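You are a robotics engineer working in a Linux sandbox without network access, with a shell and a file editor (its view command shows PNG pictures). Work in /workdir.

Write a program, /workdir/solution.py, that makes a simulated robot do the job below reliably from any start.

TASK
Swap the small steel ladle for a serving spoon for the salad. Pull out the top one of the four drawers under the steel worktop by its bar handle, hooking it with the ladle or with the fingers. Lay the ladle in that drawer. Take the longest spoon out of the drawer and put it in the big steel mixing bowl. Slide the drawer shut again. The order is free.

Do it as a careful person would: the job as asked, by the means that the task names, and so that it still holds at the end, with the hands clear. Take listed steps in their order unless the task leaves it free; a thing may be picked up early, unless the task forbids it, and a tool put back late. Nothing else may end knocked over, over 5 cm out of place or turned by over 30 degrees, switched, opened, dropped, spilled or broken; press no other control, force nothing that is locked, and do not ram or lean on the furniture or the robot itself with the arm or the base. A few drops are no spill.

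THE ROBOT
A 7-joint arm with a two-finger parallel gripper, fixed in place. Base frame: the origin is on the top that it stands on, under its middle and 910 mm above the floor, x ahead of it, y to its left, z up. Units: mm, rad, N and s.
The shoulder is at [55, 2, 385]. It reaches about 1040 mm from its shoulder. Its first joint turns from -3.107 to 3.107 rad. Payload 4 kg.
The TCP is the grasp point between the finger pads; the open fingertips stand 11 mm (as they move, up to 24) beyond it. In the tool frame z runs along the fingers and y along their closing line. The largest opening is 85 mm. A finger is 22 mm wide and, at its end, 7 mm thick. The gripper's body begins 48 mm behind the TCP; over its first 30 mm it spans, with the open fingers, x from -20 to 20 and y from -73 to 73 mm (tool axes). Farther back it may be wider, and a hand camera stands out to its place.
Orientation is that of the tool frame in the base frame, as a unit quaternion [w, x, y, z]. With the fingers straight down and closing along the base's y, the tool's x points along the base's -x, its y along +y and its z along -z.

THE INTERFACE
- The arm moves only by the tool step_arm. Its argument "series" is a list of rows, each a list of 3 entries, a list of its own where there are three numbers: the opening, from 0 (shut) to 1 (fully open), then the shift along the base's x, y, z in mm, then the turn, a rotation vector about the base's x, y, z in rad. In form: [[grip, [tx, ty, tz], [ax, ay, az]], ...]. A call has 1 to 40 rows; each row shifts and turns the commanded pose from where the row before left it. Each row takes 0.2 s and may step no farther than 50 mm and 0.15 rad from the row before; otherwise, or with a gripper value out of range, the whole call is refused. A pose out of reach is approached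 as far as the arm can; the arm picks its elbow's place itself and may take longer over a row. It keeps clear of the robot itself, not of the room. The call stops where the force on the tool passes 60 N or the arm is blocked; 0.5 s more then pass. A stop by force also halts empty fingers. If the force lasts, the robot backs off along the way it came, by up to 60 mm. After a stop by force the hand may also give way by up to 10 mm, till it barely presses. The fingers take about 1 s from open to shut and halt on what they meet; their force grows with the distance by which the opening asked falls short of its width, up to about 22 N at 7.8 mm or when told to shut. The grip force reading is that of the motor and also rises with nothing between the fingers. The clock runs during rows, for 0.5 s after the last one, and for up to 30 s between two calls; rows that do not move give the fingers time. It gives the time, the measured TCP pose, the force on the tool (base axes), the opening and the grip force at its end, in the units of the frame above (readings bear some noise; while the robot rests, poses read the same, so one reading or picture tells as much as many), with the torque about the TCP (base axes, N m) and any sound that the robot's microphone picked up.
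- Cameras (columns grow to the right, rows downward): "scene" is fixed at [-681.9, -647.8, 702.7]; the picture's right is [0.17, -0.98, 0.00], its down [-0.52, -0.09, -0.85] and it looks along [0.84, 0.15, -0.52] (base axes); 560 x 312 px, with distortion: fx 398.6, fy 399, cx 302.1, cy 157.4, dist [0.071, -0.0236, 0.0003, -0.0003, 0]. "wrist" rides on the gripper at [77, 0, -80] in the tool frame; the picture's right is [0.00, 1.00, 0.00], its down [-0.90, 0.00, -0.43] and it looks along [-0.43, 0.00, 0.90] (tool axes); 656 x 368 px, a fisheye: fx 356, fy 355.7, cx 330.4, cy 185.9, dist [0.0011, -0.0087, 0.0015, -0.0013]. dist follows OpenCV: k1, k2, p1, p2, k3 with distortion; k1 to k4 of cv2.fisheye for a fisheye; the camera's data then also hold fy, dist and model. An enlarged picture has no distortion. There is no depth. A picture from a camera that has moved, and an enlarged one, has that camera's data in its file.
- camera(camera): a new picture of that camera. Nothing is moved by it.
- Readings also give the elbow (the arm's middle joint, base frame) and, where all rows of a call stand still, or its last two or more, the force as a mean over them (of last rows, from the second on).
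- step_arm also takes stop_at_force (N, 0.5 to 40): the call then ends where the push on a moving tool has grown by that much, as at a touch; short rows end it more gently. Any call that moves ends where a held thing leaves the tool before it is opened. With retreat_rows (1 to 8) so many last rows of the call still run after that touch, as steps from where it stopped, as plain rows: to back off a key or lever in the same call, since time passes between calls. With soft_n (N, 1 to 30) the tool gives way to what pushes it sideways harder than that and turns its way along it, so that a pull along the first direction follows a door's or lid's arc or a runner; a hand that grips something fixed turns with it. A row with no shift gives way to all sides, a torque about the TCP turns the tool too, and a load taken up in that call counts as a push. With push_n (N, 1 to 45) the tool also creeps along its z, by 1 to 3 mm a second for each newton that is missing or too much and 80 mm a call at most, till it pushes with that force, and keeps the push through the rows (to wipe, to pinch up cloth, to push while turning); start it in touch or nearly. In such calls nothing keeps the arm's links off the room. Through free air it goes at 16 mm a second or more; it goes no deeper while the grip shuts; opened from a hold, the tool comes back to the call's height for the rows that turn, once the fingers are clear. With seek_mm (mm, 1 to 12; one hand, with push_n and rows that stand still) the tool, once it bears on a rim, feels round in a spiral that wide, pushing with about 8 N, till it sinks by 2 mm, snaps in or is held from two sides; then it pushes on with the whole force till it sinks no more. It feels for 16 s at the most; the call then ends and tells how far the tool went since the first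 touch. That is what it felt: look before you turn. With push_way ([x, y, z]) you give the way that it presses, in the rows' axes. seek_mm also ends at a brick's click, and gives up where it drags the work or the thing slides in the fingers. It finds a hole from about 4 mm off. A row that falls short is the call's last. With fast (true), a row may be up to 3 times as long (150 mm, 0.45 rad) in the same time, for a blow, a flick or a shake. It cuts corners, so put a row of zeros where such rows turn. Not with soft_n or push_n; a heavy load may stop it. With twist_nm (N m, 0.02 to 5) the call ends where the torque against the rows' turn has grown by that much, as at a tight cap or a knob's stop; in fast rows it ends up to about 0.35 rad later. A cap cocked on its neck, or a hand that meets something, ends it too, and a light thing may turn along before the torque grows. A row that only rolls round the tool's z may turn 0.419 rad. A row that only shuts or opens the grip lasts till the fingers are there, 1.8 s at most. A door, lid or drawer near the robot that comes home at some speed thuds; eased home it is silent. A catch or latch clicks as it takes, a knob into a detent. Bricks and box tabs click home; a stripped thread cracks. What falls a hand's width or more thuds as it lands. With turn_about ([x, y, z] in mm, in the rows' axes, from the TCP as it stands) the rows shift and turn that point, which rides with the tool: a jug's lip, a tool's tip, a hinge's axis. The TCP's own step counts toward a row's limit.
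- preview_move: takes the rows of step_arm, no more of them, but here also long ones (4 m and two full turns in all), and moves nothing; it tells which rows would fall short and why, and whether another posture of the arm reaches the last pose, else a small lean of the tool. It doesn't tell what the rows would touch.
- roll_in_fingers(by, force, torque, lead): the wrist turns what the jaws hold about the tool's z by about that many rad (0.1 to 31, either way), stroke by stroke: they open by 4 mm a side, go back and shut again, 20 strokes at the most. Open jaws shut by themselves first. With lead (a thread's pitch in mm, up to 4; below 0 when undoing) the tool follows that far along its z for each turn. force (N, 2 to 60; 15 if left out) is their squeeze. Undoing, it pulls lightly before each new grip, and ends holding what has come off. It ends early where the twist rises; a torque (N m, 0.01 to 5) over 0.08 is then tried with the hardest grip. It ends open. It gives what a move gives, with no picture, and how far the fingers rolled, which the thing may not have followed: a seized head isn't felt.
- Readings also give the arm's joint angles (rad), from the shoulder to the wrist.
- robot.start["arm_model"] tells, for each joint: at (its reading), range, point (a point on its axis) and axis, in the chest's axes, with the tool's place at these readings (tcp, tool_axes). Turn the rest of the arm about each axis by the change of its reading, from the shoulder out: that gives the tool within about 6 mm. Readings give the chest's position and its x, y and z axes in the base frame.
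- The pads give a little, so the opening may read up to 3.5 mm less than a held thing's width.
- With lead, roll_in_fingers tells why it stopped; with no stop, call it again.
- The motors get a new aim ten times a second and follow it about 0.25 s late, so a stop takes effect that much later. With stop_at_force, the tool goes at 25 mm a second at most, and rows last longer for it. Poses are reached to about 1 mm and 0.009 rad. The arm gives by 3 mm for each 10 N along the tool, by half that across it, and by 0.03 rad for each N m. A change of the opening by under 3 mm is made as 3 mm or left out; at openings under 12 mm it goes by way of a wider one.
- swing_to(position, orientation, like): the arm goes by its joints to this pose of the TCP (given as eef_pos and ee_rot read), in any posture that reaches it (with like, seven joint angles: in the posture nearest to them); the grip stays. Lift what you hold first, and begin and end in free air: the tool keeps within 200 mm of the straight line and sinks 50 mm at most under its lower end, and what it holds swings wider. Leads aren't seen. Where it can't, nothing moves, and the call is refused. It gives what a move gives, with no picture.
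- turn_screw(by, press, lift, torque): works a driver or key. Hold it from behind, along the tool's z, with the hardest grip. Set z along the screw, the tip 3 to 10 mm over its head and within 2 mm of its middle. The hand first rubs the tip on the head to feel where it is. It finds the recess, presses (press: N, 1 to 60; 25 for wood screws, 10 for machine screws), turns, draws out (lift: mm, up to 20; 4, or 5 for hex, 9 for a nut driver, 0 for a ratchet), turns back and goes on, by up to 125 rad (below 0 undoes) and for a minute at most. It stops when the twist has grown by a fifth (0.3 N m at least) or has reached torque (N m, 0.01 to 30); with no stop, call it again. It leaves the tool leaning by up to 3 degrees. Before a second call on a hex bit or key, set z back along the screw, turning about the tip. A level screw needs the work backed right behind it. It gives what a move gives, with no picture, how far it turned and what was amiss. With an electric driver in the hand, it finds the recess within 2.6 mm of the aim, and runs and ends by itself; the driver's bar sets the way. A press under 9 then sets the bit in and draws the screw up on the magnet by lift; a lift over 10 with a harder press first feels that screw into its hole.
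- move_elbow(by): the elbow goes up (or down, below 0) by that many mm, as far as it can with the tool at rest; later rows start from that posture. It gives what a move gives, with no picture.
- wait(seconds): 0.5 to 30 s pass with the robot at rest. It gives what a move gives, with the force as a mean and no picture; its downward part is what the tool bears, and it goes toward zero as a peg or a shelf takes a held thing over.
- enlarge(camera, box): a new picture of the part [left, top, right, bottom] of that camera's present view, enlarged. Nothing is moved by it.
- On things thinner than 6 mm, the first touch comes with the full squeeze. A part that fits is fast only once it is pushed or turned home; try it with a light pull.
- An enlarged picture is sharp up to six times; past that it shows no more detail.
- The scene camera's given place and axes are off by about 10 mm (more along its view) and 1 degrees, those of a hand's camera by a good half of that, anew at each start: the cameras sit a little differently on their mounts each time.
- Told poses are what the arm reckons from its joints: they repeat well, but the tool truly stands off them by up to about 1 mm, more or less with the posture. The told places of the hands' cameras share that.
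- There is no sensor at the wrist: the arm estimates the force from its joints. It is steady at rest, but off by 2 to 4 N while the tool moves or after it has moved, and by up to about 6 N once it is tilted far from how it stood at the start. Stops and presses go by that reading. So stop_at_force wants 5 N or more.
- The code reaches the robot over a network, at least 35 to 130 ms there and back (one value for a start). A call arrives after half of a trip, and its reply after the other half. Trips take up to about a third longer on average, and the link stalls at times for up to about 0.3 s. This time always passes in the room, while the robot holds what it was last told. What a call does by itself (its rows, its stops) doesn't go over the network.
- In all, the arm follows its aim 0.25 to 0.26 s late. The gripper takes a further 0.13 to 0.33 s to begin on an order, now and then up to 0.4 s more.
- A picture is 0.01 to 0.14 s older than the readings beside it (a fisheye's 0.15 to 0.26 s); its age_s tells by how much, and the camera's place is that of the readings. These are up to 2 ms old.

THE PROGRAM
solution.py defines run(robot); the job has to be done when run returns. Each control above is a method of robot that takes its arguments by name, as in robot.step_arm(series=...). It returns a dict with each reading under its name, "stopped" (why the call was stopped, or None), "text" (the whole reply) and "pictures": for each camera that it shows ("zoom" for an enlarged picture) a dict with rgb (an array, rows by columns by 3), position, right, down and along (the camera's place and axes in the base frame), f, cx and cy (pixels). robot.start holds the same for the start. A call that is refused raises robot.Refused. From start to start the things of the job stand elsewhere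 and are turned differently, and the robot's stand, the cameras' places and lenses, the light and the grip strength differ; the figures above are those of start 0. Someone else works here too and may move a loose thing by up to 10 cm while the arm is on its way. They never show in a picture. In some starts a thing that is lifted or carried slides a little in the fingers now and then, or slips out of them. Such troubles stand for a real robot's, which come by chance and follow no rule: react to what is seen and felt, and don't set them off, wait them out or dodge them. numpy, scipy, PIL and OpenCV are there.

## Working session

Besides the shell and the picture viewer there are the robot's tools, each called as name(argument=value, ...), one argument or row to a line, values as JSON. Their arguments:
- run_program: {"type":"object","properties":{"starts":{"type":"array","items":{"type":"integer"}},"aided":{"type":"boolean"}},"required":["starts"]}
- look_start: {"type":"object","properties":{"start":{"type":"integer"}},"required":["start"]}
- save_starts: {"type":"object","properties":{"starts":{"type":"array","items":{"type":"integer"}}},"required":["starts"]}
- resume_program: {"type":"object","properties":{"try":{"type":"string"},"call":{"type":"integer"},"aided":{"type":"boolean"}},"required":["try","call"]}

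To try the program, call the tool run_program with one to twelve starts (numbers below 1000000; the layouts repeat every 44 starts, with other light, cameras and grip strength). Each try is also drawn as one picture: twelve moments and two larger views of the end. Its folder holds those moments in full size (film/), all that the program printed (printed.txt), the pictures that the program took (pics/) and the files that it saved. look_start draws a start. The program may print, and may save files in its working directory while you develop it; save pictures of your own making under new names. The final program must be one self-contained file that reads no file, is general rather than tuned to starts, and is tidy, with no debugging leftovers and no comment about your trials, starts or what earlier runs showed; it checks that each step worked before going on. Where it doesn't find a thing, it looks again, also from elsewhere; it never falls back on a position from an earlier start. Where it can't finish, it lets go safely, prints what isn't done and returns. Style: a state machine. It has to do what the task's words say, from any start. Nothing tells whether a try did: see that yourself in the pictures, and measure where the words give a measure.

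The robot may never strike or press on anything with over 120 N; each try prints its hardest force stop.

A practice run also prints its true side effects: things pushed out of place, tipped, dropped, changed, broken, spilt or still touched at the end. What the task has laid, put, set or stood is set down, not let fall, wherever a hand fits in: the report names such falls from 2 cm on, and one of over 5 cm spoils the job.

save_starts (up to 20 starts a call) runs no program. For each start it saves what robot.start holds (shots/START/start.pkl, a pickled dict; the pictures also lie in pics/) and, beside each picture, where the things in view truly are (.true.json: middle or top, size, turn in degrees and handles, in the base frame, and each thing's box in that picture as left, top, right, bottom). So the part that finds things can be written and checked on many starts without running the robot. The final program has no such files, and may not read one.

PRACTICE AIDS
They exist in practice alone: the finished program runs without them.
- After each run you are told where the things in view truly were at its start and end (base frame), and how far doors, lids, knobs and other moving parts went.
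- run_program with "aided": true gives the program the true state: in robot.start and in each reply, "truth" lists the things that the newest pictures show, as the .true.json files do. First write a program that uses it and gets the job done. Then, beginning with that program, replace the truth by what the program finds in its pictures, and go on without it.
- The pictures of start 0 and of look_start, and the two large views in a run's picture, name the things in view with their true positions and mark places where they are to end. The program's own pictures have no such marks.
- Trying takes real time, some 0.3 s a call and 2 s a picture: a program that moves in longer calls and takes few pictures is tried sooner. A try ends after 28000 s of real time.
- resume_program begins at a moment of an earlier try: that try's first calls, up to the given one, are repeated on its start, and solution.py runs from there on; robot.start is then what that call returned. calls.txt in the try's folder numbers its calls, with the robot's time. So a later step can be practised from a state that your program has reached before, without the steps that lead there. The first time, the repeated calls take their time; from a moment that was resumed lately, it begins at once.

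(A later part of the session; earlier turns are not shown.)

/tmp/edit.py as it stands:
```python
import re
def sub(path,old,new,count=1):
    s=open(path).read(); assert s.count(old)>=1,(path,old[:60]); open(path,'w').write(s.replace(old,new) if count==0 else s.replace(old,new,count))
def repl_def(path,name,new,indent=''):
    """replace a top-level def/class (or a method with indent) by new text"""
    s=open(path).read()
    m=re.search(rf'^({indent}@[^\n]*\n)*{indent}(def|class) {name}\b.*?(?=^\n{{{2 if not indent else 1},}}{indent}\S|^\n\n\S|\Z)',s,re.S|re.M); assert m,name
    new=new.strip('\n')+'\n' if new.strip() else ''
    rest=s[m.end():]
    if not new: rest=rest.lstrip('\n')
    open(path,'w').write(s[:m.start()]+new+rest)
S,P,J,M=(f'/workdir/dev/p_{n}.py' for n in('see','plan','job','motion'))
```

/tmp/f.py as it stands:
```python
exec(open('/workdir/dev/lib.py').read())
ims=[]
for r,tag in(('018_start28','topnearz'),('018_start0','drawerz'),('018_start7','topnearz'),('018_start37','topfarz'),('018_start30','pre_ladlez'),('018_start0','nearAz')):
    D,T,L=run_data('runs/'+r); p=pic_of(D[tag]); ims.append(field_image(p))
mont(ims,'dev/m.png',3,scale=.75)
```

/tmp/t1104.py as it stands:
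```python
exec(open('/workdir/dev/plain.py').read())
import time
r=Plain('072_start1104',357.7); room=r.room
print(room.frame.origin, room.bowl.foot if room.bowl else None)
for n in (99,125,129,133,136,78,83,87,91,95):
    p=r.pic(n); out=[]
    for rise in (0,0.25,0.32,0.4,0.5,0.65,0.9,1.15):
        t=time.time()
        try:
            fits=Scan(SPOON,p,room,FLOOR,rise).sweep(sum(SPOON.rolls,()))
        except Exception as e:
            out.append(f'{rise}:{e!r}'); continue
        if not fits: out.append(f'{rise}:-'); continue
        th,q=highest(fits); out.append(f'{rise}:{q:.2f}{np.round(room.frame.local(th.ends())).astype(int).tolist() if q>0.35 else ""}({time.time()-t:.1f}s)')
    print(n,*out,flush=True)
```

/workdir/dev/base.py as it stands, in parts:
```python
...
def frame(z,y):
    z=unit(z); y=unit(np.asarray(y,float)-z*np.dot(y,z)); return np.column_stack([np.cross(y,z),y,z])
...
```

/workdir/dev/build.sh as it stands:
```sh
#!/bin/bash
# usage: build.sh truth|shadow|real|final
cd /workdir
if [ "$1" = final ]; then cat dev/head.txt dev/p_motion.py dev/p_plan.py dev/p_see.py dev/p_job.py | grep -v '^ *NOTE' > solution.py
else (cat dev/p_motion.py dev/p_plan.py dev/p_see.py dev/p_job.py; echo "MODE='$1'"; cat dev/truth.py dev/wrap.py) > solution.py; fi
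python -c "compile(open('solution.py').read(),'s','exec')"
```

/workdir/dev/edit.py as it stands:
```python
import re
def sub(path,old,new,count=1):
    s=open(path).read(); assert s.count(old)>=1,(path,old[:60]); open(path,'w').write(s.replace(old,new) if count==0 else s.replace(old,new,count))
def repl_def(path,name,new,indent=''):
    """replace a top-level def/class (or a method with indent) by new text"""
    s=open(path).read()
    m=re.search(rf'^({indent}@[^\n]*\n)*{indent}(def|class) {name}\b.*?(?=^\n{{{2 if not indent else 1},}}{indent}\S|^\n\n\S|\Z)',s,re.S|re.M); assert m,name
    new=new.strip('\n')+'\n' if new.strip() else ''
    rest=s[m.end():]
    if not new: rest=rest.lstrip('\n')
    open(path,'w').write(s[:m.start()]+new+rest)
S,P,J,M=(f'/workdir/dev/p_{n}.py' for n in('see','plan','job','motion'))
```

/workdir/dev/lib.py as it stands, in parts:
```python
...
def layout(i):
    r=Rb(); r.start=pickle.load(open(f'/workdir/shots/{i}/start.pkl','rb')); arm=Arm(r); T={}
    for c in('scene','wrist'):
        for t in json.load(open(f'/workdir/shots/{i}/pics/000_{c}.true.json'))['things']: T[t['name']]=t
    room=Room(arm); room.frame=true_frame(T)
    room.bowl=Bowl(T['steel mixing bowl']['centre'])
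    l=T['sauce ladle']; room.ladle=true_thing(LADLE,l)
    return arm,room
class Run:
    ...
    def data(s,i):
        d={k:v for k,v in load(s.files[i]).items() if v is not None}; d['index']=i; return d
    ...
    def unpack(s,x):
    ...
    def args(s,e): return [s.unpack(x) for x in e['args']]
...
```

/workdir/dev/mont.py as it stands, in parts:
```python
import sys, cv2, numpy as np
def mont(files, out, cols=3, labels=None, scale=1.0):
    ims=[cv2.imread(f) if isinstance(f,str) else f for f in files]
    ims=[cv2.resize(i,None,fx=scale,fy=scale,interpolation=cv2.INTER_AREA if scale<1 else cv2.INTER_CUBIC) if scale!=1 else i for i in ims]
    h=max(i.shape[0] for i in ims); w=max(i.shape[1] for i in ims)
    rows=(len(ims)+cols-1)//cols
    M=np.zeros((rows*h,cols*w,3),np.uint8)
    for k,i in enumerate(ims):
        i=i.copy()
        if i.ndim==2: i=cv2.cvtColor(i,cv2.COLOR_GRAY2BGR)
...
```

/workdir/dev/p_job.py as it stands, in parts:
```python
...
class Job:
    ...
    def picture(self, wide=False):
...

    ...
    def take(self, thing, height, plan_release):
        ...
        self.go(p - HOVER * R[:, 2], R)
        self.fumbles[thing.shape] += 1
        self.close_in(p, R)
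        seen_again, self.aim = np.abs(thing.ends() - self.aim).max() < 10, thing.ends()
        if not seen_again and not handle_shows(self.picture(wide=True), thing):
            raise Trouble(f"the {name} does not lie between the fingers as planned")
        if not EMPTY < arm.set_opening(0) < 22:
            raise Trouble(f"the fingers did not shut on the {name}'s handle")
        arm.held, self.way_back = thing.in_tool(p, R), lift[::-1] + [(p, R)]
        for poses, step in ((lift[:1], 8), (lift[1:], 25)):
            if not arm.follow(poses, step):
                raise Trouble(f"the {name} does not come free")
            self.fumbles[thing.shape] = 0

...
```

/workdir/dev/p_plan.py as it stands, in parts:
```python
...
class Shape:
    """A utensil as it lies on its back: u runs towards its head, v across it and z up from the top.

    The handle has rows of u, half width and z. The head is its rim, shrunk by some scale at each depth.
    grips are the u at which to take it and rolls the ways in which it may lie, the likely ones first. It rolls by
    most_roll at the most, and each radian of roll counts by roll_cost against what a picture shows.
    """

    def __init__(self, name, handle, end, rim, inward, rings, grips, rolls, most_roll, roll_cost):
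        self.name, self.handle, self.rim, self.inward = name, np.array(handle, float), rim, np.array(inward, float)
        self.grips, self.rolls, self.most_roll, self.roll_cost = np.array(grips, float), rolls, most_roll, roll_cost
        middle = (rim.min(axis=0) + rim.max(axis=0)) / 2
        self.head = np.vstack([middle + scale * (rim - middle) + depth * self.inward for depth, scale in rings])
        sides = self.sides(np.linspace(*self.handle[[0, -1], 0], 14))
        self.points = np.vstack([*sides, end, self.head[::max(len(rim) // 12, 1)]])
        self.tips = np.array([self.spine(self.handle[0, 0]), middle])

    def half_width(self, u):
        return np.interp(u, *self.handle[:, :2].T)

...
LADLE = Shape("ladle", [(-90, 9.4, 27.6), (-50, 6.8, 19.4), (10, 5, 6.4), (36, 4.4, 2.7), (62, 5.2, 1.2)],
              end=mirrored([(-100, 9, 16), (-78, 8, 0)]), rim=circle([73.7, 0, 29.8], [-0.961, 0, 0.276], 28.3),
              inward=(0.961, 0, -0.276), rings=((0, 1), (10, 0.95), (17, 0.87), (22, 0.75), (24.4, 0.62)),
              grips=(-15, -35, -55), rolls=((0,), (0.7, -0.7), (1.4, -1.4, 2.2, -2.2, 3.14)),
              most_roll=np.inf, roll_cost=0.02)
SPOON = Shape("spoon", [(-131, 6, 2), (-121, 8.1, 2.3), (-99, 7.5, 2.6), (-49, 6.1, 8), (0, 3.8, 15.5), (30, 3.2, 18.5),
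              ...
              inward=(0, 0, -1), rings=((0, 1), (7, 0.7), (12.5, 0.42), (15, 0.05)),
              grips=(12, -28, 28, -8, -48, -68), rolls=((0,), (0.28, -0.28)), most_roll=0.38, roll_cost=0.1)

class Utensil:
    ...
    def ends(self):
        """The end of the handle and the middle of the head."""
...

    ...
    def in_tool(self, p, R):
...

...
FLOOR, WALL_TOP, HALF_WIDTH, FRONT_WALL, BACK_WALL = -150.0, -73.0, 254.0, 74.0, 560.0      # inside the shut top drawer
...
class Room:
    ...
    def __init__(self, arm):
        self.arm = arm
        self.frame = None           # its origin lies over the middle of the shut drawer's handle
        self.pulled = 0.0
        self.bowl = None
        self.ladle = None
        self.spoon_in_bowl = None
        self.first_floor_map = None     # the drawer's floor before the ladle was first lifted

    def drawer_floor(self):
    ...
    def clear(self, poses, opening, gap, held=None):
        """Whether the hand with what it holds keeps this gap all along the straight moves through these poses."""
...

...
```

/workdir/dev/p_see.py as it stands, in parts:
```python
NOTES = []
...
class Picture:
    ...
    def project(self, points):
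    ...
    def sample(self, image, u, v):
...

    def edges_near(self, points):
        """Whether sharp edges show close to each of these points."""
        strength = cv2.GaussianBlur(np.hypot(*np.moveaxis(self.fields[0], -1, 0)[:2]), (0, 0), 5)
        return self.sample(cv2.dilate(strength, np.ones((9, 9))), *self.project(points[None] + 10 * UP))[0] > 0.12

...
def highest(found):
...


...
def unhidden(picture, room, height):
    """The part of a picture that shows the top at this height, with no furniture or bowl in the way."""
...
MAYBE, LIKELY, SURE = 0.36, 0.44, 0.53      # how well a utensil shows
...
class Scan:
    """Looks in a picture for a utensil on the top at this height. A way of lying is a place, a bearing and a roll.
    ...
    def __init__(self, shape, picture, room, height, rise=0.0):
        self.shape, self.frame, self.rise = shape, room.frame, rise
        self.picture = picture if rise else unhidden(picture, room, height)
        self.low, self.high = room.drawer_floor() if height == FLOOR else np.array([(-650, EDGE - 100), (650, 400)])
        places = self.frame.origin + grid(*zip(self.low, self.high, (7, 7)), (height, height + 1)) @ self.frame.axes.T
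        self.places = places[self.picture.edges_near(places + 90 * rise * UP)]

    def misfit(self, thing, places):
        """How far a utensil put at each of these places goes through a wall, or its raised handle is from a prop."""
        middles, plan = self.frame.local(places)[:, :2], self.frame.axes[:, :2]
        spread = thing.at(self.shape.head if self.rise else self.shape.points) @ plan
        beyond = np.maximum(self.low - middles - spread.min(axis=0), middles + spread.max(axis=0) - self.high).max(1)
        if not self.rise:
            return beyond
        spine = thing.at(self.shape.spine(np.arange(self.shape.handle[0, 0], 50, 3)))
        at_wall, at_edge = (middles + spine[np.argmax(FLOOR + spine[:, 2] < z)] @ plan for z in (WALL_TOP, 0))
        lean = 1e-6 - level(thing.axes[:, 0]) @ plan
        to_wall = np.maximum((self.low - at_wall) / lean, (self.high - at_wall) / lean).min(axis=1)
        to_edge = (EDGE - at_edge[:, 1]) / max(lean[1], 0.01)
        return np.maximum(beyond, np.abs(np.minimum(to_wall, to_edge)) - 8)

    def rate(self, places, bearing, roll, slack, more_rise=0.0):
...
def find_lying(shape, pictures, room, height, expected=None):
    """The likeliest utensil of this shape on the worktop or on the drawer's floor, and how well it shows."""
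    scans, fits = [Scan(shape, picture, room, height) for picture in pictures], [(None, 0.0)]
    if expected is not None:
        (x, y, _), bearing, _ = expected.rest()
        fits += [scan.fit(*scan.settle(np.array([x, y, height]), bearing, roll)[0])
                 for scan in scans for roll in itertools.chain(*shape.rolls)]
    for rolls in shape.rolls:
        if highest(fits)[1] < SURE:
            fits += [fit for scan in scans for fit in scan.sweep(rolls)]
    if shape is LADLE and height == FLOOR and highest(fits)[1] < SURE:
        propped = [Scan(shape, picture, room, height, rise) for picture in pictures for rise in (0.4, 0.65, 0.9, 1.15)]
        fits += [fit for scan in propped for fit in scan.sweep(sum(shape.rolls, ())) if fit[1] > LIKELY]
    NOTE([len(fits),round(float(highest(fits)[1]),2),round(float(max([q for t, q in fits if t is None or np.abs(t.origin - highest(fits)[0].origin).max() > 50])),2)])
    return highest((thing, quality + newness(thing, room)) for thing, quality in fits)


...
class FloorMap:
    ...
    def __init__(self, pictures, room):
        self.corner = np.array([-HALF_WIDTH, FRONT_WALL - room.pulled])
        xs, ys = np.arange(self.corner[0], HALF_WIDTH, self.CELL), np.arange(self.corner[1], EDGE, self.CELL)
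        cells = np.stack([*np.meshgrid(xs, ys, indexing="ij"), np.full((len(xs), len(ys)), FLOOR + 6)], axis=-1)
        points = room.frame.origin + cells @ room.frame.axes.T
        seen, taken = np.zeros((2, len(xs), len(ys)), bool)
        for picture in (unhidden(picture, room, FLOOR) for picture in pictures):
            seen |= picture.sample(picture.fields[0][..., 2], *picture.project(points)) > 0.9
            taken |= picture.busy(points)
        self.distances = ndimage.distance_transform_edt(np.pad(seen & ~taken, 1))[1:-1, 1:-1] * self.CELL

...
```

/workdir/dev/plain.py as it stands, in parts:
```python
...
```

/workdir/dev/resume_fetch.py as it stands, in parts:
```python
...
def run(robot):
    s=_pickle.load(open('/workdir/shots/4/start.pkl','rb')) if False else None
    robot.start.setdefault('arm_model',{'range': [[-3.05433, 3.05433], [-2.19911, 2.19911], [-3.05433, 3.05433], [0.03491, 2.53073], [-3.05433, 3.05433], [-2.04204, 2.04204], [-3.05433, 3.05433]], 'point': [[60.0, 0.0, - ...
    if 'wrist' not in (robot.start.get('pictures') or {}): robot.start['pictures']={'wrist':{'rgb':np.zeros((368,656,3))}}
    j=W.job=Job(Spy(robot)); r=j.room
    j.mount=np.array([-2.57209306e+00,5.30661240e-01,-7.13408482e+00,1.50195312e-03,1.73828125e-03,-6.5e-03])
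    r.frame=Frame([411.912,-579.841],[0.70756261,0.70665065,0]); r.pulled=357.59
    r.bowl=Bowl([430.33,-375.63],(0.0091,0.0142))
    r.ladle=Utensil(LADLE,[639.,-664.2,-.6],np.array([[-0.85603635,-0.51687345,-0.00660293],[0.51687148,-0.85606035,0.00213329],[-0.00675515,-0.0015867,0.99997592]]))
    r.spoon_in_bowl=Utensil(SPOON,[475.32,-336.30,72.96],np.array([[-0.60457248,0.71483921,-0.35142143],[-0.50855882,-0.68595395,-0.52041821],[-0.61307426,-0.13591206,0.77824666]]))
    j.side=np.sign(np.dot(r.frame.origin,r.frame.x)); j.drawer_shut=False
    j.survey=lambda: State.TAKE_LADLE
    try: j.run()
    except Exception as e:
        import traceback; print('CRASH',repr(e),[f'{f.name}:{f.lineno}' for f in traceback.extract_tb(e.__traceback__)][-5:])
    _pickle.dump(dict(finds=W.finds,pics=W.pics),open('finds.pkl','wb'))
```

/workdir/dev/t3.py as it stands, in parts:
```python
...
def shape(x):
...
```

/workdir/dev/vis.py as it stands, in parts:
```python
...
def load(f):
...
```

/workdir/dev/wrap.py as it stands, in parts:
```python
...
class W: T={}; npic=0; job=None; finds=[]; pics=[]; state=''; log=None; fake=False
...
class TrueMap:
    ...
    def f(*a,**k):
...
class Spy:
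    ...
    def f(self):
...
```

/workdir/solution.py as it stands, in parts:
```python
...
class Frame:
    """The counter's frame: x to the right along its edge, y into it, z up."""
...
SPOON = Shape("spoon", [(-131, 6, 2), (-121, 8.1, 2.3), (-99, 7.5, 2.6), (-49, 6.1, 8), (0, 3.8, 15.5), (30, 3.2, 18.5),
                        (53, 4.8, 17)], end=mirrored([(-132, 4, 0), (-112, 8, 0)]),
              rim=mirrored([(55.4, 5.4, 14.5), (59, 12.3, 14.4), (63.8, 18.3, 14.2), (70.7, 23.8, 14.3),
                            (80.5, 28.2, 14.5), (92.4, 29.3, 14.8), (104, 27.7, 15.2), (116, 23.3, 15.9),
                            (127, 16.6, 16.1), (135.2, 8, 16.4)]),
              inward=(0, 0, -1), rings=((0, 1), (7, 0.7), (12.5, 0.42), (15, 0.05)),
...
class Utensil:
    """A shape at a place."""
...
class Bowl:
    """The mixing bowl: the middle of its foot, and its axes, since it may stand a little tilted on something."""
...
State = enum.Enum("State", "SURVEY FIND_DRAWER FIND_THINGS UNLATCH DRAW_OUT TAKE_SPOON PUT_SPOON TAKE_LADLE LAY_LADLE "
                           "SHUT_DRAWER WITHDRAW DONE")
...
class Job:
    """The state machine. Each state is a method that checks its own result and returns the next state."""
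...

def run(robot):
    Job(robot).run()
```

```bash
cd /workdir; for f in motion plan see job; do cmp dev/p_$f.py dev/p_${f}_v13.py; done; cat > /tmp/e.py <<'E'
exec(open('/workdir/dev/edit.py').read())
sub(P,'''    most_roll at the most, and each radian of roll counts by roll_cost against what a picture shows.
    """

    def __init__(self, name, handle, end, rim, inward, rings, grips, rolls, most_roll, roll_cost):
        self.name, self.handle, self.rim, self.inward = name, np.array(handle, float), rim, np.array(inward, float)
        self.grips, self.rolls, self.most_roll, self.roll_cost = np.array(grips, float), rolls, most_roll, roll_cost
''','''    most_roll at the most, and each radian of roll counts by roll_cost against what a picture shows. rises are the
    angles at which its handle can lie propped up in the drawer.
    """

    def __init__(self, name, handle, end, rim, inward, rings, grips, rolls, most_roll, roll_cost, rises):
        self.name, self.handle, self.rim, self.inward = name, np.array(handle, float), rim, np.array(inward, float)
        self.grips, self.rolls, self.rises = np.array(grips, float), rolls, rises
        self.most_roll, self.roll_cost = most_roll, roll_cost
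''')
sub(P,"most_roll=np.inf, roll_cost=0.02)","most_roll=np.inf, roll_cost=0.02, rises=(0.4, 0.65, 0.9, 1.15))")
sub(P,"most_roll=0.38, roll_cost=0.1)","most_roll=0.38, roll_cost=0.1,\n              rises=(0.28, 0.35, 0.44, 0.56, 0.7, 0.9))")
sub(P,'''        self.spoon_in_bowl = None
''','''        self.spoon_in_bowl = None
        self.lifted = set()         # the shapes that the hand has lifted, and that may lie any way since
''')
sub(J,'''        arm.held, self.way_back = thing.in_tool(p, R), lift[::-1] + [(p, R)]
''','''        arm.held, self.way_back = thing.in_tool(p, R), lift[::-1] + [(p, R)]
        self.room.lifted.add(thing.shape)
''')
sub(S,'''    if shape is LADLE and height == FLOOR and highest(fits)[1] < SURE:
        propped = [Scan(shape, picture, room, height, rise) for picture in pictures for rise in (0.4, 0.65, 0.9, 1.15)]
''','''    if shape in room.lifted and height == FLOOR and highest(fits)[1] < SURE:
        propped = [Scan(shape, picture, room, height, rise) for picture in pictures for rise in shape.rises]
''')
sub(S,'''        self.picture = picture if rise else unhidden(picture, room, height)
''','''        self.ground_view = unhidden(picture, room, height)
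        self.picture = picture if rise else self.ground_view
''')
sub(S,'''        """How far a utensil put at each of these places goes through a wall, or its raised handle is from a prop."""
''','''        """How far a utensil put at each of these places goes through a wall, or its raised handle is from a prop.

        A propped utensil does not fit where the floor under its head is out of sight.
        """
''')
sub(S,'''        return np.maximum(beyond, np.abs(np.minimum(to_wall, to_edge)) - 8)
''','''        in_sight = self.ground_view.sees(places[None] + thing.ends()[1] * [1, 1, 0])[0]
        return np.maximum(beyond, np.abs(np.minimum(to_wall, to_edge)) - 8) + 40 * ~in_sight
''')
sub(S,'''    def edges_near(self, points):
''','''    def sees(self, points):
        return self.sample(self.fields[0], *self.project(points))[..., 2] > 0.9

    def edges_near(self, points):
''')
sub(S,"seen |= picture.sample(picture.fields[0][..., 2], *picture.project(points)) > 0.9","seen |= picture.sees(points)")
E
python /tmp/e.py; grep -n "sees" dev/p_see.py; ls runs | tail -22 | head -12; ls runs/070_start1092/pics | head -60 | grep png | tr '\n' ' '; cat runs/070_start1092/printed.txt | cut -c1-220 | head -50
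```

```text
97:    def sees(self, points):
411:        in_sight = self.ground_view.sees(places[None] + thing.ends()[1] * [1, 1, 0])[0]
523:            seen |= picture.sees(points)
066_start1089
066_start1090
066_start1091
066_start1092
066_start1093
067_start1092
068_start1092
069_start1092
070_start1092
071_start1060
072_start1094
072_start1095
229_zoom.png 230_scene.png 231_wrist.png 235_wrist.png 238_wrist.png 241_wrist.png 245_wrist.png 250_wrist.png 253_zoom.png 257_zoom.png 261_zoom.png 265_zoom.png 279_wrist.png 298_zoom.png 302_zoom.png 317_zoom.png 321_zoom.png [ 650.  -118.5    0. ]
? take_ladle find_lying 2 999 [21.    0.46  0.42]
? take_ladle find_lying 3 999 [31.    0.65  0.54]
? take_ladle handle_shows 4 1 0.61
? lay_ladle find_lying 5 12 [9.   0.61 0.  ]
Done.
```

```bash
cd /workdir; cat runs/071_start1060/printed.txt | cut -c1-220 | head -30; ls runs/071_start1060/pics | grep png | tr '\n' ' '; echo; cat dev/wrap.py | head -70; sed -i 's/for rise in (0,0.25,0.32,0.4,0.5,0.65,0.9,1.15)/for rise in (0,)+SPOON.rises/' /tmp/t1104.py;  export OMP_NUM_THREADS=1; timeout 550 python /tmp/t1104.py
```

```text
? take_ladle find_lying 3 999 [28.    0.61  0.41]
? take_ladle find_lying 4 999 [23.    0.48  0.28]
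TAKE_LADLE: the fingers met something on their way down
? take_ladle find_lying 6 999 [23.    0.63  0.24]
? take_ladle find_lying 7 999 [23.    0.61  0.28]
TAKE_LADLE: the fingers met something on their way down
? take_ladle find_lying 9 999 [23.    0.7   0.45]
? take_ladle find_lying 10 999 [23.    0.63  0.36]
TAKE_LADLE: the ladle is out of reach
? take_ladle find_lying 12 999 [23.    0.6   0.25]
TAKE_LADLE: the ladle is out of reach
? take_ladle find_lying 14 999 [23.    0.57  0.2 ]
TAKE_LADLE: the ladle is out of reach
Not done: the ladle is not laid in the drawer.
173_zoom.png 175_wrist.png 180_wrist.png 183_wrist.png 186_wrist.png 191_wrist.png 195_wrist.png 200_zoom.png 204_zoom.png 207_zoom.png 212_zoom.png 216_zoom.png 220_zoom.png 234_zoom.png 238_zoom.png 242_zoom.png 265_zoom.png 281_zoom.png 286_zoom.png 289_zoom.png 306_zoom.png 311_zoom.png 315_zoom.png 318_zoom.png 323_zoom.png 327_zoom.png 330_zoom.png 335_zoom.png 348_zoom.png 353_zoom.png 

# ---- dev wrapper
import json as _json, pickle as _pickle, time as _time, sys as _sys
class W: T={}; npic=0; job=None; finds=[]; pics=[]; state=''; log=None; fake=False
def _truth_frame():
    d=W.T['top drawer']; a=np.array(d['axis']); a=heading(np.round(np.arctan2(a[1],a[0])/np.radians(5))*np.radians(5)); return Frame(np.array(d['handles'][0])-a*d['now'],-a)
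def _lying(shape,z):
    t=W.T.get({'spoon':'serving spoon','ladle':'sauce ladle'}[shape.name])
    th=t and true_thing(shape,t)
    return th if th and abs(th.rest()[0][2]-z)<5 else None
class TrueMap:
    def __init__(s,pictures,room):
        s.x0,s.y0=-260,-460; g=np.zeros((250,260),np.uint8); F=room.frame
        cv2.rectangle(g,(3,int((74-room.pulled-s.y0)/2)),(257,int((18-s.y0)/2)),1,-1)
        for t in W.T.values():
            if 'size' in t and 'centre' in t and -160<t['centre'][2]<-100:
                a=heading(np.radians(t['yaw'])); b=np.cross(UP,a); c=np.array(t['centre'])
                P=F.local([c+a*i*t['size'][0]/2+b*j*t['size'][1]/2 for i,j in((1,1),(1,-1),(-1,-1),(-1,1))])[:,:2]
                cv2.fillPoly(g,[np.round((P-[s.x0,s.y0])/2).astype(np.int32)],0)
        s.d=cv2.distanceTransform(g,cv2.DIST_L2,5)*2
    def gap(s,P):
        i=np.clip(np.round((P-[s.x0,s.y0])/2).astype(int),0,[259,249]); return s.d[i[...,1],i[...,0]]
def _edge(pictures):
    F=_truth_frame(); return Frame(F.at(F.local([0,0,0])[0],0,0),F.y)
def _inbowl(pictures,room):
    t=W.T.get('serving spoon')
    if t is None or t['centre'][2]<20 or np.hypot(*(np.array(t['centre'])-room.bowl.top)[:2])>125: return None
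    way=heading(np.radians(t['yaw'])); lean=np.radians(t['tilt']); A=axes_from(UP*np.cos(lean)+way*np.sin(lean),way)
    return Utensil(SPOON,np.array(t['centre'])-10*A[:,2],A)
def _q(t): return t,float(t is not None)
TRUE=dict(find_edge=_edge,
  find_drawers=lambda picture,frame: frame.local(_truth_frame().at(0,0,-113))[0],
  fit_edge=lambda pictures,frame: _truth_frame(),
  find_pull=lambda pictures,frame: W.job.room.pulled if W.fake else W.T['top drawer']['now'],
  find_bowl=lambda pictures,room,near=False: Bowl(W.T['steel mixing bowl']['centre']),
  find_lying=lambda shape,pictures,room,z,expected=None: _q(expected if W.fake and expected else _lying(shape,z)),
  find_in_bowl=lambda pictures,room: room.spoon_in_bowl if W.fake else _inbowl(pictures,room),
  bowl_shows=lambda picture,room: bool(np.linalg.norm(np.array(W.T['steel mixing bowl']['centre'][:2])-(room.bowl.top+room.bowl.foot)[:2]/2)<10),
  handle_shows=lambda picture,thing: True if W.fake else bool(_differ(true_thing(thing.shape,W.T[{'spoon':'serving spoon','ladle':'sauce ladle'}[thing.shape.name]]),thing)<15),
  FloorMap=TrueMap)
def _differ(a,b):
    if a is None or b is None: return 0. if a is b else 999.
    if isinstance(a,tuple): return _differ(a[0] if a[1]>(LIKELY if b[0] else SURE) else None,b[0])
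    if isinstance(a,Frame): return max(abs(np.dot(a.at(x,0,0)-b.origin,b.y)) for x in(-700,0,700))
    if isinstance(a,Utensil): return float(np.linalg.norm(np.subtract(a.ends(),b.ends()),axis=1).max())
    if hasattr(a,'gap'): return 0.
    if isinstance(a,Bowl): return float(np.linalg.norm((a.top+a.foot-b.top-b.foot)[:2])/2)
    if isinstance(b,bool): return float(bool(a)!=b)
    return float(np.linalg.norm(np.subtract(a,b)))
def _pack(x):
    if isinstance(x,Picture): return ('pic',x.data['index'])
    if isinstance(x,(list,tuple)): return ('list',[_pack(y) for y in x])
    if isinstance(x,Room): return ('room',{k:_pack(v) for k,v in vars(x).items() if k!='arm'})
    if isinstance(x,Frame): return ('frame',x.origin,x.y)
    if isinstance(x,Bowl): return ('bowl',x.foot,Rotation.from_matrix(x.axes).as_rotvec()[:2])
    if isinstance(x,Shape): return ('shape',x.name)
    if isinstance(x,Utensil): return ('thing',x.shape.name,x.origin,x.axes)
    if hasattr(x,'gap'): return ('val',None)
    return ('val',x)
LIMIT=dict(find_edge=12,find_drawers=6,fit_edge=5,find_pull=6,find_bowl=6,find_lying=10,find_in_bowl=30,FloorMap=1,bowl_shows=.5,handle_shows=.5)
def _wrap(name):
    real=globals().get(name)
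    def f(*a,**k):
        e=dict(name=name,state=W.state,args=[_pack(x) for x in a],kw=k,mount=None if W.fake else W.job.mount.copy())
        got=true=None; t0=_time.time()
        if MODE!='truth': got=real(*a,**k); e['got']=_pack(got)
        e['time']=_time.time()-t0; e['notes']=list(NOTES); NOTES.clear()
        if W.T:
            true=TRUE[name](*a,**k); e['true']=_pack(true); e['T']=dict(W.T)
        W.finds.append(e)
[ 412. -578.    0.] [ 431. -375.    0.]
99 0:0.52[[48, -200, -147], [46, 26, -135]](2.9s) 0.28:0.34(2.5s) 0.35:0.34(2.4s) 0.44:0.35[[159, 17, -46], [224, -182, -131]](3.0s) 0.56:0.33(3.0s) 0.7:0.35[[104, 22, 12], [225, -115, -123]](2.1s) 0.9:0.22(2.0s)
125 0:0.31(2.0s) 0.28:0.61[[34, -292, -66], [46, -76, -133]](2.2s) 0.35:0.61[[34, -293, -67], [46, -76, -133]](1.9s) 0.44:0.24(2.0s) 0.56:0.22(1.4s) 0.7:0.15(1.4s) 0.9:0.14(1.4s)
129 0:0.31(1.5s) 0.28:0.70[[35, -294, -69], [45, -76, -133]](1.5s) 0.35:0.69[[35, -293, -66], [45, -77, -133]](1.8s) 0.44:0.22(1.7s) 0.56:0.20(1.5s) 0.7:0.19(1.4s) 0.9:0.14(1.6s)
133 0:0.32(3.2s) 0.28:0.54[[37, -297, -70], [44, -79, -133]](2.9s) 0.35:0.53[[36, -294, -68], [45, -77, -133]](1.8s) 0.44:0.22(1.4s) 0.56:0.21(1.4s) 0.7:0.17(1.4s) 0.9:0.22(1.5s)
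136 0:0.26(1.5s) 0.28:0.21(2.0s) 0.35:0.21(1.4s) 0.44:0.18(1.3s) 0.56:0.17(1.7s) 0.7:0.12(1.3s) 0.9:0.13(1.2s)
78 0:0.18(1.2s) 0.28:0.19(1.3s) 0.35:0.18(1.2s) 0.44:0.09(1.2s) 0.56:0.09(1.2s) 0.7:0.08(1.4s) 0.9:0.03(1.2s)
83 0:0.18(1.1s) 0.28:0.23(1.2s) 0.35:0.26(1.2s) 0.44:0.26(1.2s) 0.56:0.27(1.2s) 0.7:0.26(1.2s) 0.9:0.19(1.2s)
87 0:0.17(1.1s) 0.28:0.12(1.1s) 0.35:0.13(1.1s) 0.44:0.13(1.2s) 0.56:0.22(1.1s) 0.7:0.18(1.1s) 0.9:0.19(1.1s)
91 0:0.57[[46, -195, -148], [47, 32, -135]](1.5s) 0.28:0.21(1.4s) 0.35:0.21(1.8s) 0.44:0.21(2.0s) 0.56:0.23(2.0s) 0.7:0.23(1.3s) 0.9:0.18(1.4s)
95 0:0.66[[45, -194, -148], [46, 32, -135]](1.6s) 0.28:0.18(1.3s) 0.35:0.18(1.3s) 0.44:0.17(1.3s) 0.56:0.18(1.4s) 0.7:0.19(1.4s) 0.9:0.23(1.5s)
```

```bash
cd /workdir; cat > /tmp/treg.py <<'E'
exec(open('/workdir/dev/lib.py').read())
for name in ('070_start1092','071_start1060'):
    R=Run(name); allf=sorted(glob.glob(R.dir+'/pics/*.png')); print(name,len(allf),len(R.pics))
    R.files=allf[len(allf)-len(R.pics):]
    for e in R.finds:
        if e['name']!='find_lying': continue
        R.mount=e['mount']; A=R.args(e); A[2].lifted={LADLE}; NOTES.clear()
        th,q=find_lying(*A); old=R.unpack(e['got'])
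        print(' ',[p.data['index'] for p in A[1]],e['notes'],NOTES,round(q,2),round(old[1],2),np.abs(th.ends()-old[0].ends()).max().round(1),flush=True)
E
export OMP_NUM_THREADS=1; timeout 570 python /tmp/treg.py
```

```text
070_start1092 17 14
  [7] [[21, 0.46, 0.42]] [[21, 0.45, 0.43]] 0.45 0.56 356.0
  [8] [[31, 0.65, 0.54]] [[32, 0.65, 0.54]] 0.65 0.67 25.0
  [10] [[9, 0.61, 0.0]] [[9, 0.62, 0.0]] 0.62 0.75 0.4
071_start1060 30 28
  [7] [[21, 0.33, 0.28]] [[21, 0.33, 0.29]] 0.33 0.33 1.5
  [8, 9] [[28, 0.61, 0.41]] [[27, 0.63, 0.4]] 0.63 0.66 2.1
  [10] [[23, 0.48, 0.28]] [[23, 0.46, 0.27]] 0.46 0.54 5.2
  [13] [[23, 0.63, 0.24]] [[23, 0.63, 0.24]] 0.63 0.65 0.5
  [14] [[23, 0.61, 0.28]] [[23, 0.61, 0.28]] 0.61 0.7 0.7
  [17] [[23, 0.7, 0.45]] [[23, 0.7, 0.43]] 0.7 0.79 0.7
  [18] [[23, 0.63, 0.36]] [[23, 0.62, 0.36]] 0.62 0.72 0.5
  [21] [[23, 0.6, 0.25]] [[23, 0.6, 0.25]] 0.6 0.69 0.4
  [24] [[23, 0.57, 0.2]] [[23, 0.57, 0.23]] 0.57 0.66 0.6
```

```bash
cd /workdir; cat > /tmp/h1104.py <<'E'
import pickle,numpy as np,io,contextlib
exec(open('/workdir/dev/lib.py').read())
arm,room=layout(4)
s=pickle.load(open('/workdir/shots/4/start.pkl','rb')); L=lambda a:np.round(a,5).tolist(); sc=s['pictures']['scene']
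print(f'''
def run(robot):
    robot.start.setdefault('arm_model',{s['arm_model']})
    sp=Spy(robot); j=W.job=Job(sp); r=j.room
    F=Frame({L(room.frame.origin[:2])},{L(room.frame.y)})
    r.frame=F; r.pulled=357.7; r.bowl=Bowl({L(room.bowl.foot[:2])}); r.lifted.add(SPOON)
    r.ladle=Utensil(LADLE,np.array({L(room.ladle.origin)}),np.array({L(room.ladle.axes)}))
    robot.start['pictures']={{'wrist':robot.camera(camera='wrist')['pictures']['wrist'],'scene':dict(position=np.array({L(sc['position'])}),along=np.array({L(sc['along'])}))}}
    j.drawer_shut=False
    def again():
        r.frame=F; return State.TAKE_SPOON
    j.find_drawer=again
    try: j.run()
    except Exception as e:
        import traceback; print('CRASH',repr(e),[f'{{f.name}}:{{f.lineno}}' for f in traceback.extract_tb(e.__traceback__)][-5:])
    _pickle.dump(dict(finds=W.finds,pics=W.pics),open('finds.pkl','wb'))
''')
E
dev/build.sh real && python /tmp/h1104.py >> solution.py; tail -18 solution.py | cut -c1-200
```

```text
    _pickle.dump(dict(finds=W.finds,pics=W.pics),open('finds.pkl','wb'))

def run(robot):
    robot.start.setdefault('arm_model',{'at': [-1.26048, 0.26721, 0.08133, 1.52332, -0.02269, 1.35071, -1.79664], 'range': [[-3.05433, 3.05433], [-2.19911, 2.19911], [-3.05433, 3.05433], [0.03491, 2.5
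    sp=Spy(robot); j=W.job=Job(sp); r=j.room
    F=Frame([412.0, -578.0],[0.70711, 0.70711, 0.0])
    r.frame=F; r.pulled=357.7; r.bowl=Bowl([431.0, -375.0]); r.lifted.add(SPOON)
    r.ladle=Utensil(LADLE,np.array([639.21588, -664.1349, -0.66855]),np.array([[-0.84802, -0.52992, -0.00727], [0.5299, -0.84805, 0.00454], [-0.00857, 0.0, 0.99996]]))
    robot.start['pictures']={'wrist':robot.camera(camera='wrist')['pictures']['wrist'],'scene':dict(position=np.array([-413.4, -877.7, 704.3]),along=np.array([0.7101, 0.3618, -0.604]))}
    j.drawer_shut=False
    def again():
        r.frame=F; return State.TAKE_SPOON
    j.find_drawer=again
    try: j.run()
    except Exception as e:
        import traceback; print('CRASH',repr(e),[f'{f.name}:{f.lineno}' for f in traceback.extract_tb(e.__traceback__)][-5:])
    _pickle.dump(dict(finds=W.finds,pics=W.pics),open('finds.pkl','wb'))
```

resume_program(
  try="072_start1104",
  call=93,
)

```text
start 1104: the program crashed; ended at 486 s after 144 calls; force stops 0; side effects: none; picture: runs/073_start1104/film.png
truly, at the start (base frame, mm): top drawer middle [585.0, -405.0, -131.0], slid to 0.0 (shut 0.0, open 475.0); sauce ladle middle [639.0, -664.0, 30.0], turned 148.0 degrees; steel mixing bowl middle [431.0, -375.0, 63.0], turned -45.0 degrees
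truly, at the end (base frame, mm): top drawer middle [585.0, -405.0, -131.0], slid to 0.0 (shut 0.0, open 475.0); serving spoon middle [485.0, -347.0, 85.0], turned -148.0 degrees; steel mixing bowl middle [431.0, -375.0, 63.0], turned -45.0 degrees; toaster oven temperature dial middle [632.0, -176.0, 192.0], turned to 0.0 degrees (shut 0.0, open 270.0); toaster oven timer dial middle [632.0, -176.0, 94.0], turned to 0.0 degrees (shut 0.0, open 270.0); toaster oven door middle [487.0, -10.0, 143.0], turned to -0.0 degrees (shut 0.0, open 88.0)
truly, parts that move: top drawer slides from 0 (shut) to 475 (open) mm: 0 at the start, 0 to 357.7 on the way, 0 at the end; toaster oven temperature dial turns from 0 (shut) to 270 (open) degrees: 0 at the start, 0 to 0 on the way, 0 at the end; toaster oven door turns from 0 (shut) to 88 (open) degrees: -0 at the start, -0 to -0 on the way, -0 at the end; toaster oven timer dial turns from 0 (shut) to 270 (open) degrees: 0 at the start, 0 to 0 on the way, 0 at the end; second drawer slides from 0 (shut) to 475 (open) mm: 0 at the start, 0 to 0 on the way, 0 at the end; third drawer slides from 0 (shut) to 475 (open) mm: 0 at the start, 0 to 0 on the way, 0 at the end
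TAKE_LADLE: the ladle has left the fingers
Done.
Traceback (most recent call last):
  File "solution.py", line 1983, in run
    _pickle.dump(dict(finds=W.finds,pics=W.pics),open('finds.pkl','wb'))
    ~~~~~~~~~~~~^^^^^^^^^^^^^^^^^^^^^^^^^^^^^^^^^^^^^^^^^^^^^^^^^^^^^^^^
_pickle.PicklingError: Can't pickle <class '<run_path>.Shape'>: import of module '<run_path>' failed
```

View /workdir/runs/073_start1104/film.png

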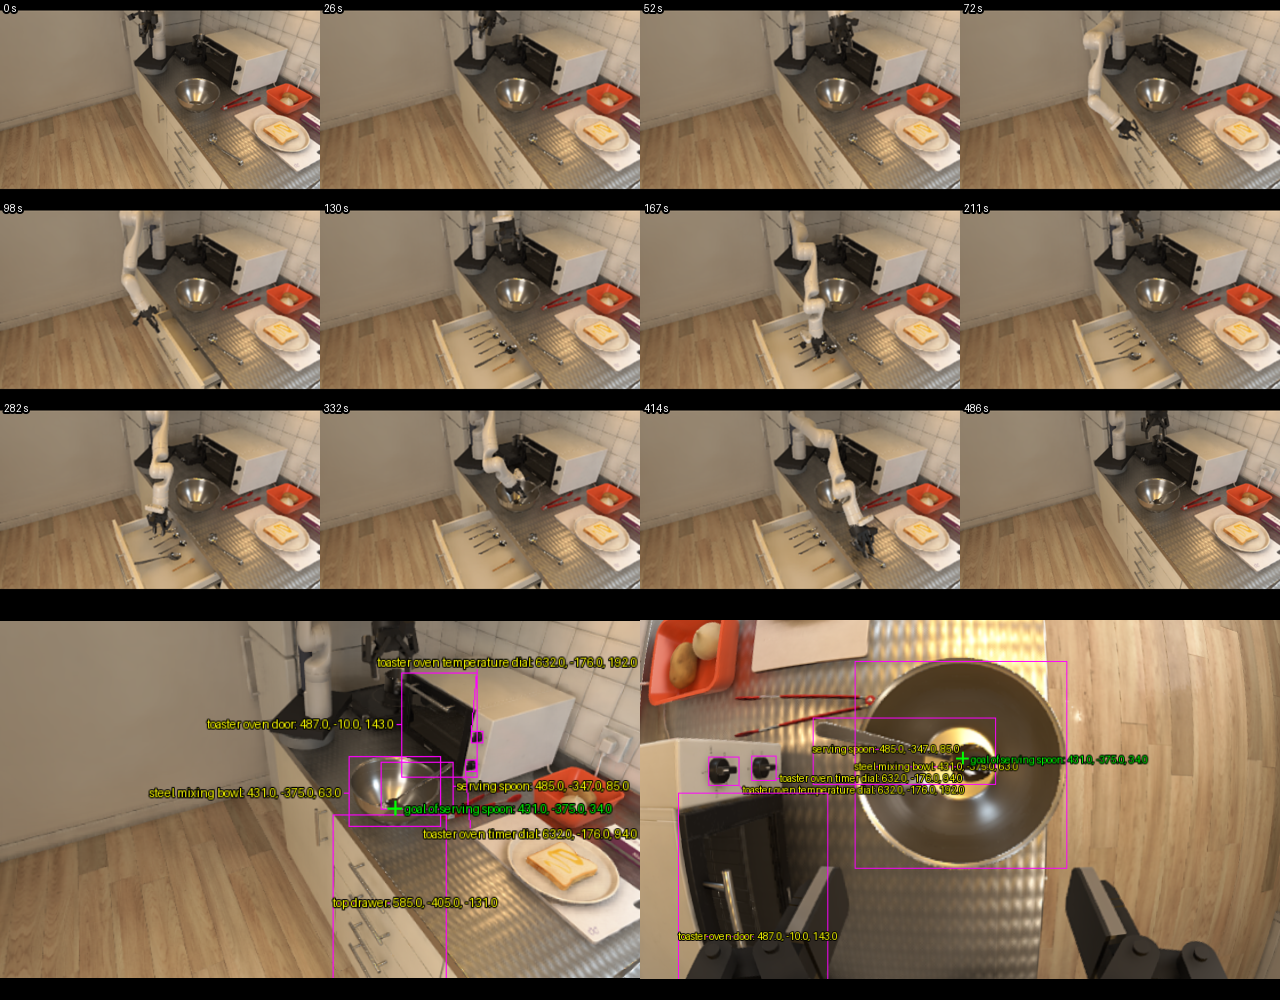

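```bash
cd /workdir; sed -i "s/if isinstance(x,(list,tuple)): return ('list'/if isinstance(x,(list,tuple,set)): return ('list'/" dev/wrap.py; dev/build.sh final; awk 'length>120' solution.py; grep -n -i "NOTE\b\|truth" solution.py | grep -v "arm.note\|def note\|self.note" | head; diff solution.py dev/final_072.py; cp solution.py dev/final_074.py; for f in motion plan see job; do cp dev/p_$f.py dev/p_${f}_v14.py; done
```

```text
312,313c312
<     most_roll at the most, and each radian of roll counts by roll_cost against what a picture shows. rises are the
<     angles at which its handle can lie propped up in the drawer.
---
>     most_roll at the most, and each radian of roll counts by roll_cost against what a picture shows.
316c315
<     def __init__(self, name, handle, end, rim, inward, rings, grips, rolls, most_roll, roll_cost, rises):
---
>     def __init__(self, name, handle, end, rim, inward, rings, grips, rolls, most_roll, roll_cost):
318,319c317
<         self.grips, self.rolls, self.rises = np.array(grips, float), rolls, rises
<         self.most_roll, self.roll_cost = most_roll, roll_cost
---
>         self.grips, self.rolls, self.most_roll, self.roll_cost = np.array(grips, float), rolls, most_roll, roll_cost
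355c353
<               most_roll=np.inf, roll_cost=0.02, rises=(0.4, 0.65, 0.9, 1.15))
---
>               most_roll=np.inf, roll_cost=0.02)
362,363c360
<               grips=(12, -28, 28, -8, -48, -68), rolls=((0,), (0.28, -0.28)), most_roll=0.38, roll_cost=0.1,
<               rises=(0.28, 0.35, 0.44, 0.56, 0.7, 0.9))
---
>               grips=(12, -28, 28, -8, -48, -68), rolls=((0,), (0.28, -0.28)), most_roll=0.38, roll_cost=0.1)
455d451
<         self.lifted = set()         # the shapes that the hand has lifted, and that may lie any way since
894,896d889
<     def sees(self, points):
<         return self.sample(self.fields[0], *self.project(points))[..., 2] > 0.9
< 
1180,1181c1173
<         self.ground_view = unhidden(picture, room, height)
<         self.picture = picture if rise else self.ground_view
---
>         self.picture = picture if rise else unhidden(picture, room, height)
1187,1190c1179
<         """How far a utensil put at each of these places goes through a wall, or its raised handle is from a prop.
< 
<         A propped utensil does not fit where the floor under its head is out of sight.
<         """
---
>         """How far a utensil put at each of these places goes through a wall, or its raised handle is from a prop."""
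1201,1202c1190
<         in_sight = self.ground_view.sees(places[None] + thing.ends()[1] * [1, 1, 0])[0]
<         return np.maximum(beyond, np.abs(np.minimum(to_wall, to_edge)) - 8) + 40 * ~in_sight
---
>         return np.maximum(beyond, np.abs(np.minimum(to_wall, to_edge)) - 8)
1265,1266c1253,1254
<     if shape in room.lifted and height == FLOOR and highest(fits)[1] < SURE:
<         propped = [Scan(shape, picture, room, height, rise) for picture in pictures for rise in shape.rises]
---
>     if shape is LADLE and height == FLOOR and highest(fits)[1] < SURE:
>         propped = [Scan(shape, picture, room, height, rise) for picture in pictures for rise in (0.4, 0.65, 0.9, 1.15)]
1311c1299
<             seen |= picture.sees(points)
---
>             seen |= picture.sample(picture.fields[0][..., 2], *picture.project(points)) > 0.9
1620d1607
<         self.room.lifted.add(thing.shape)
```

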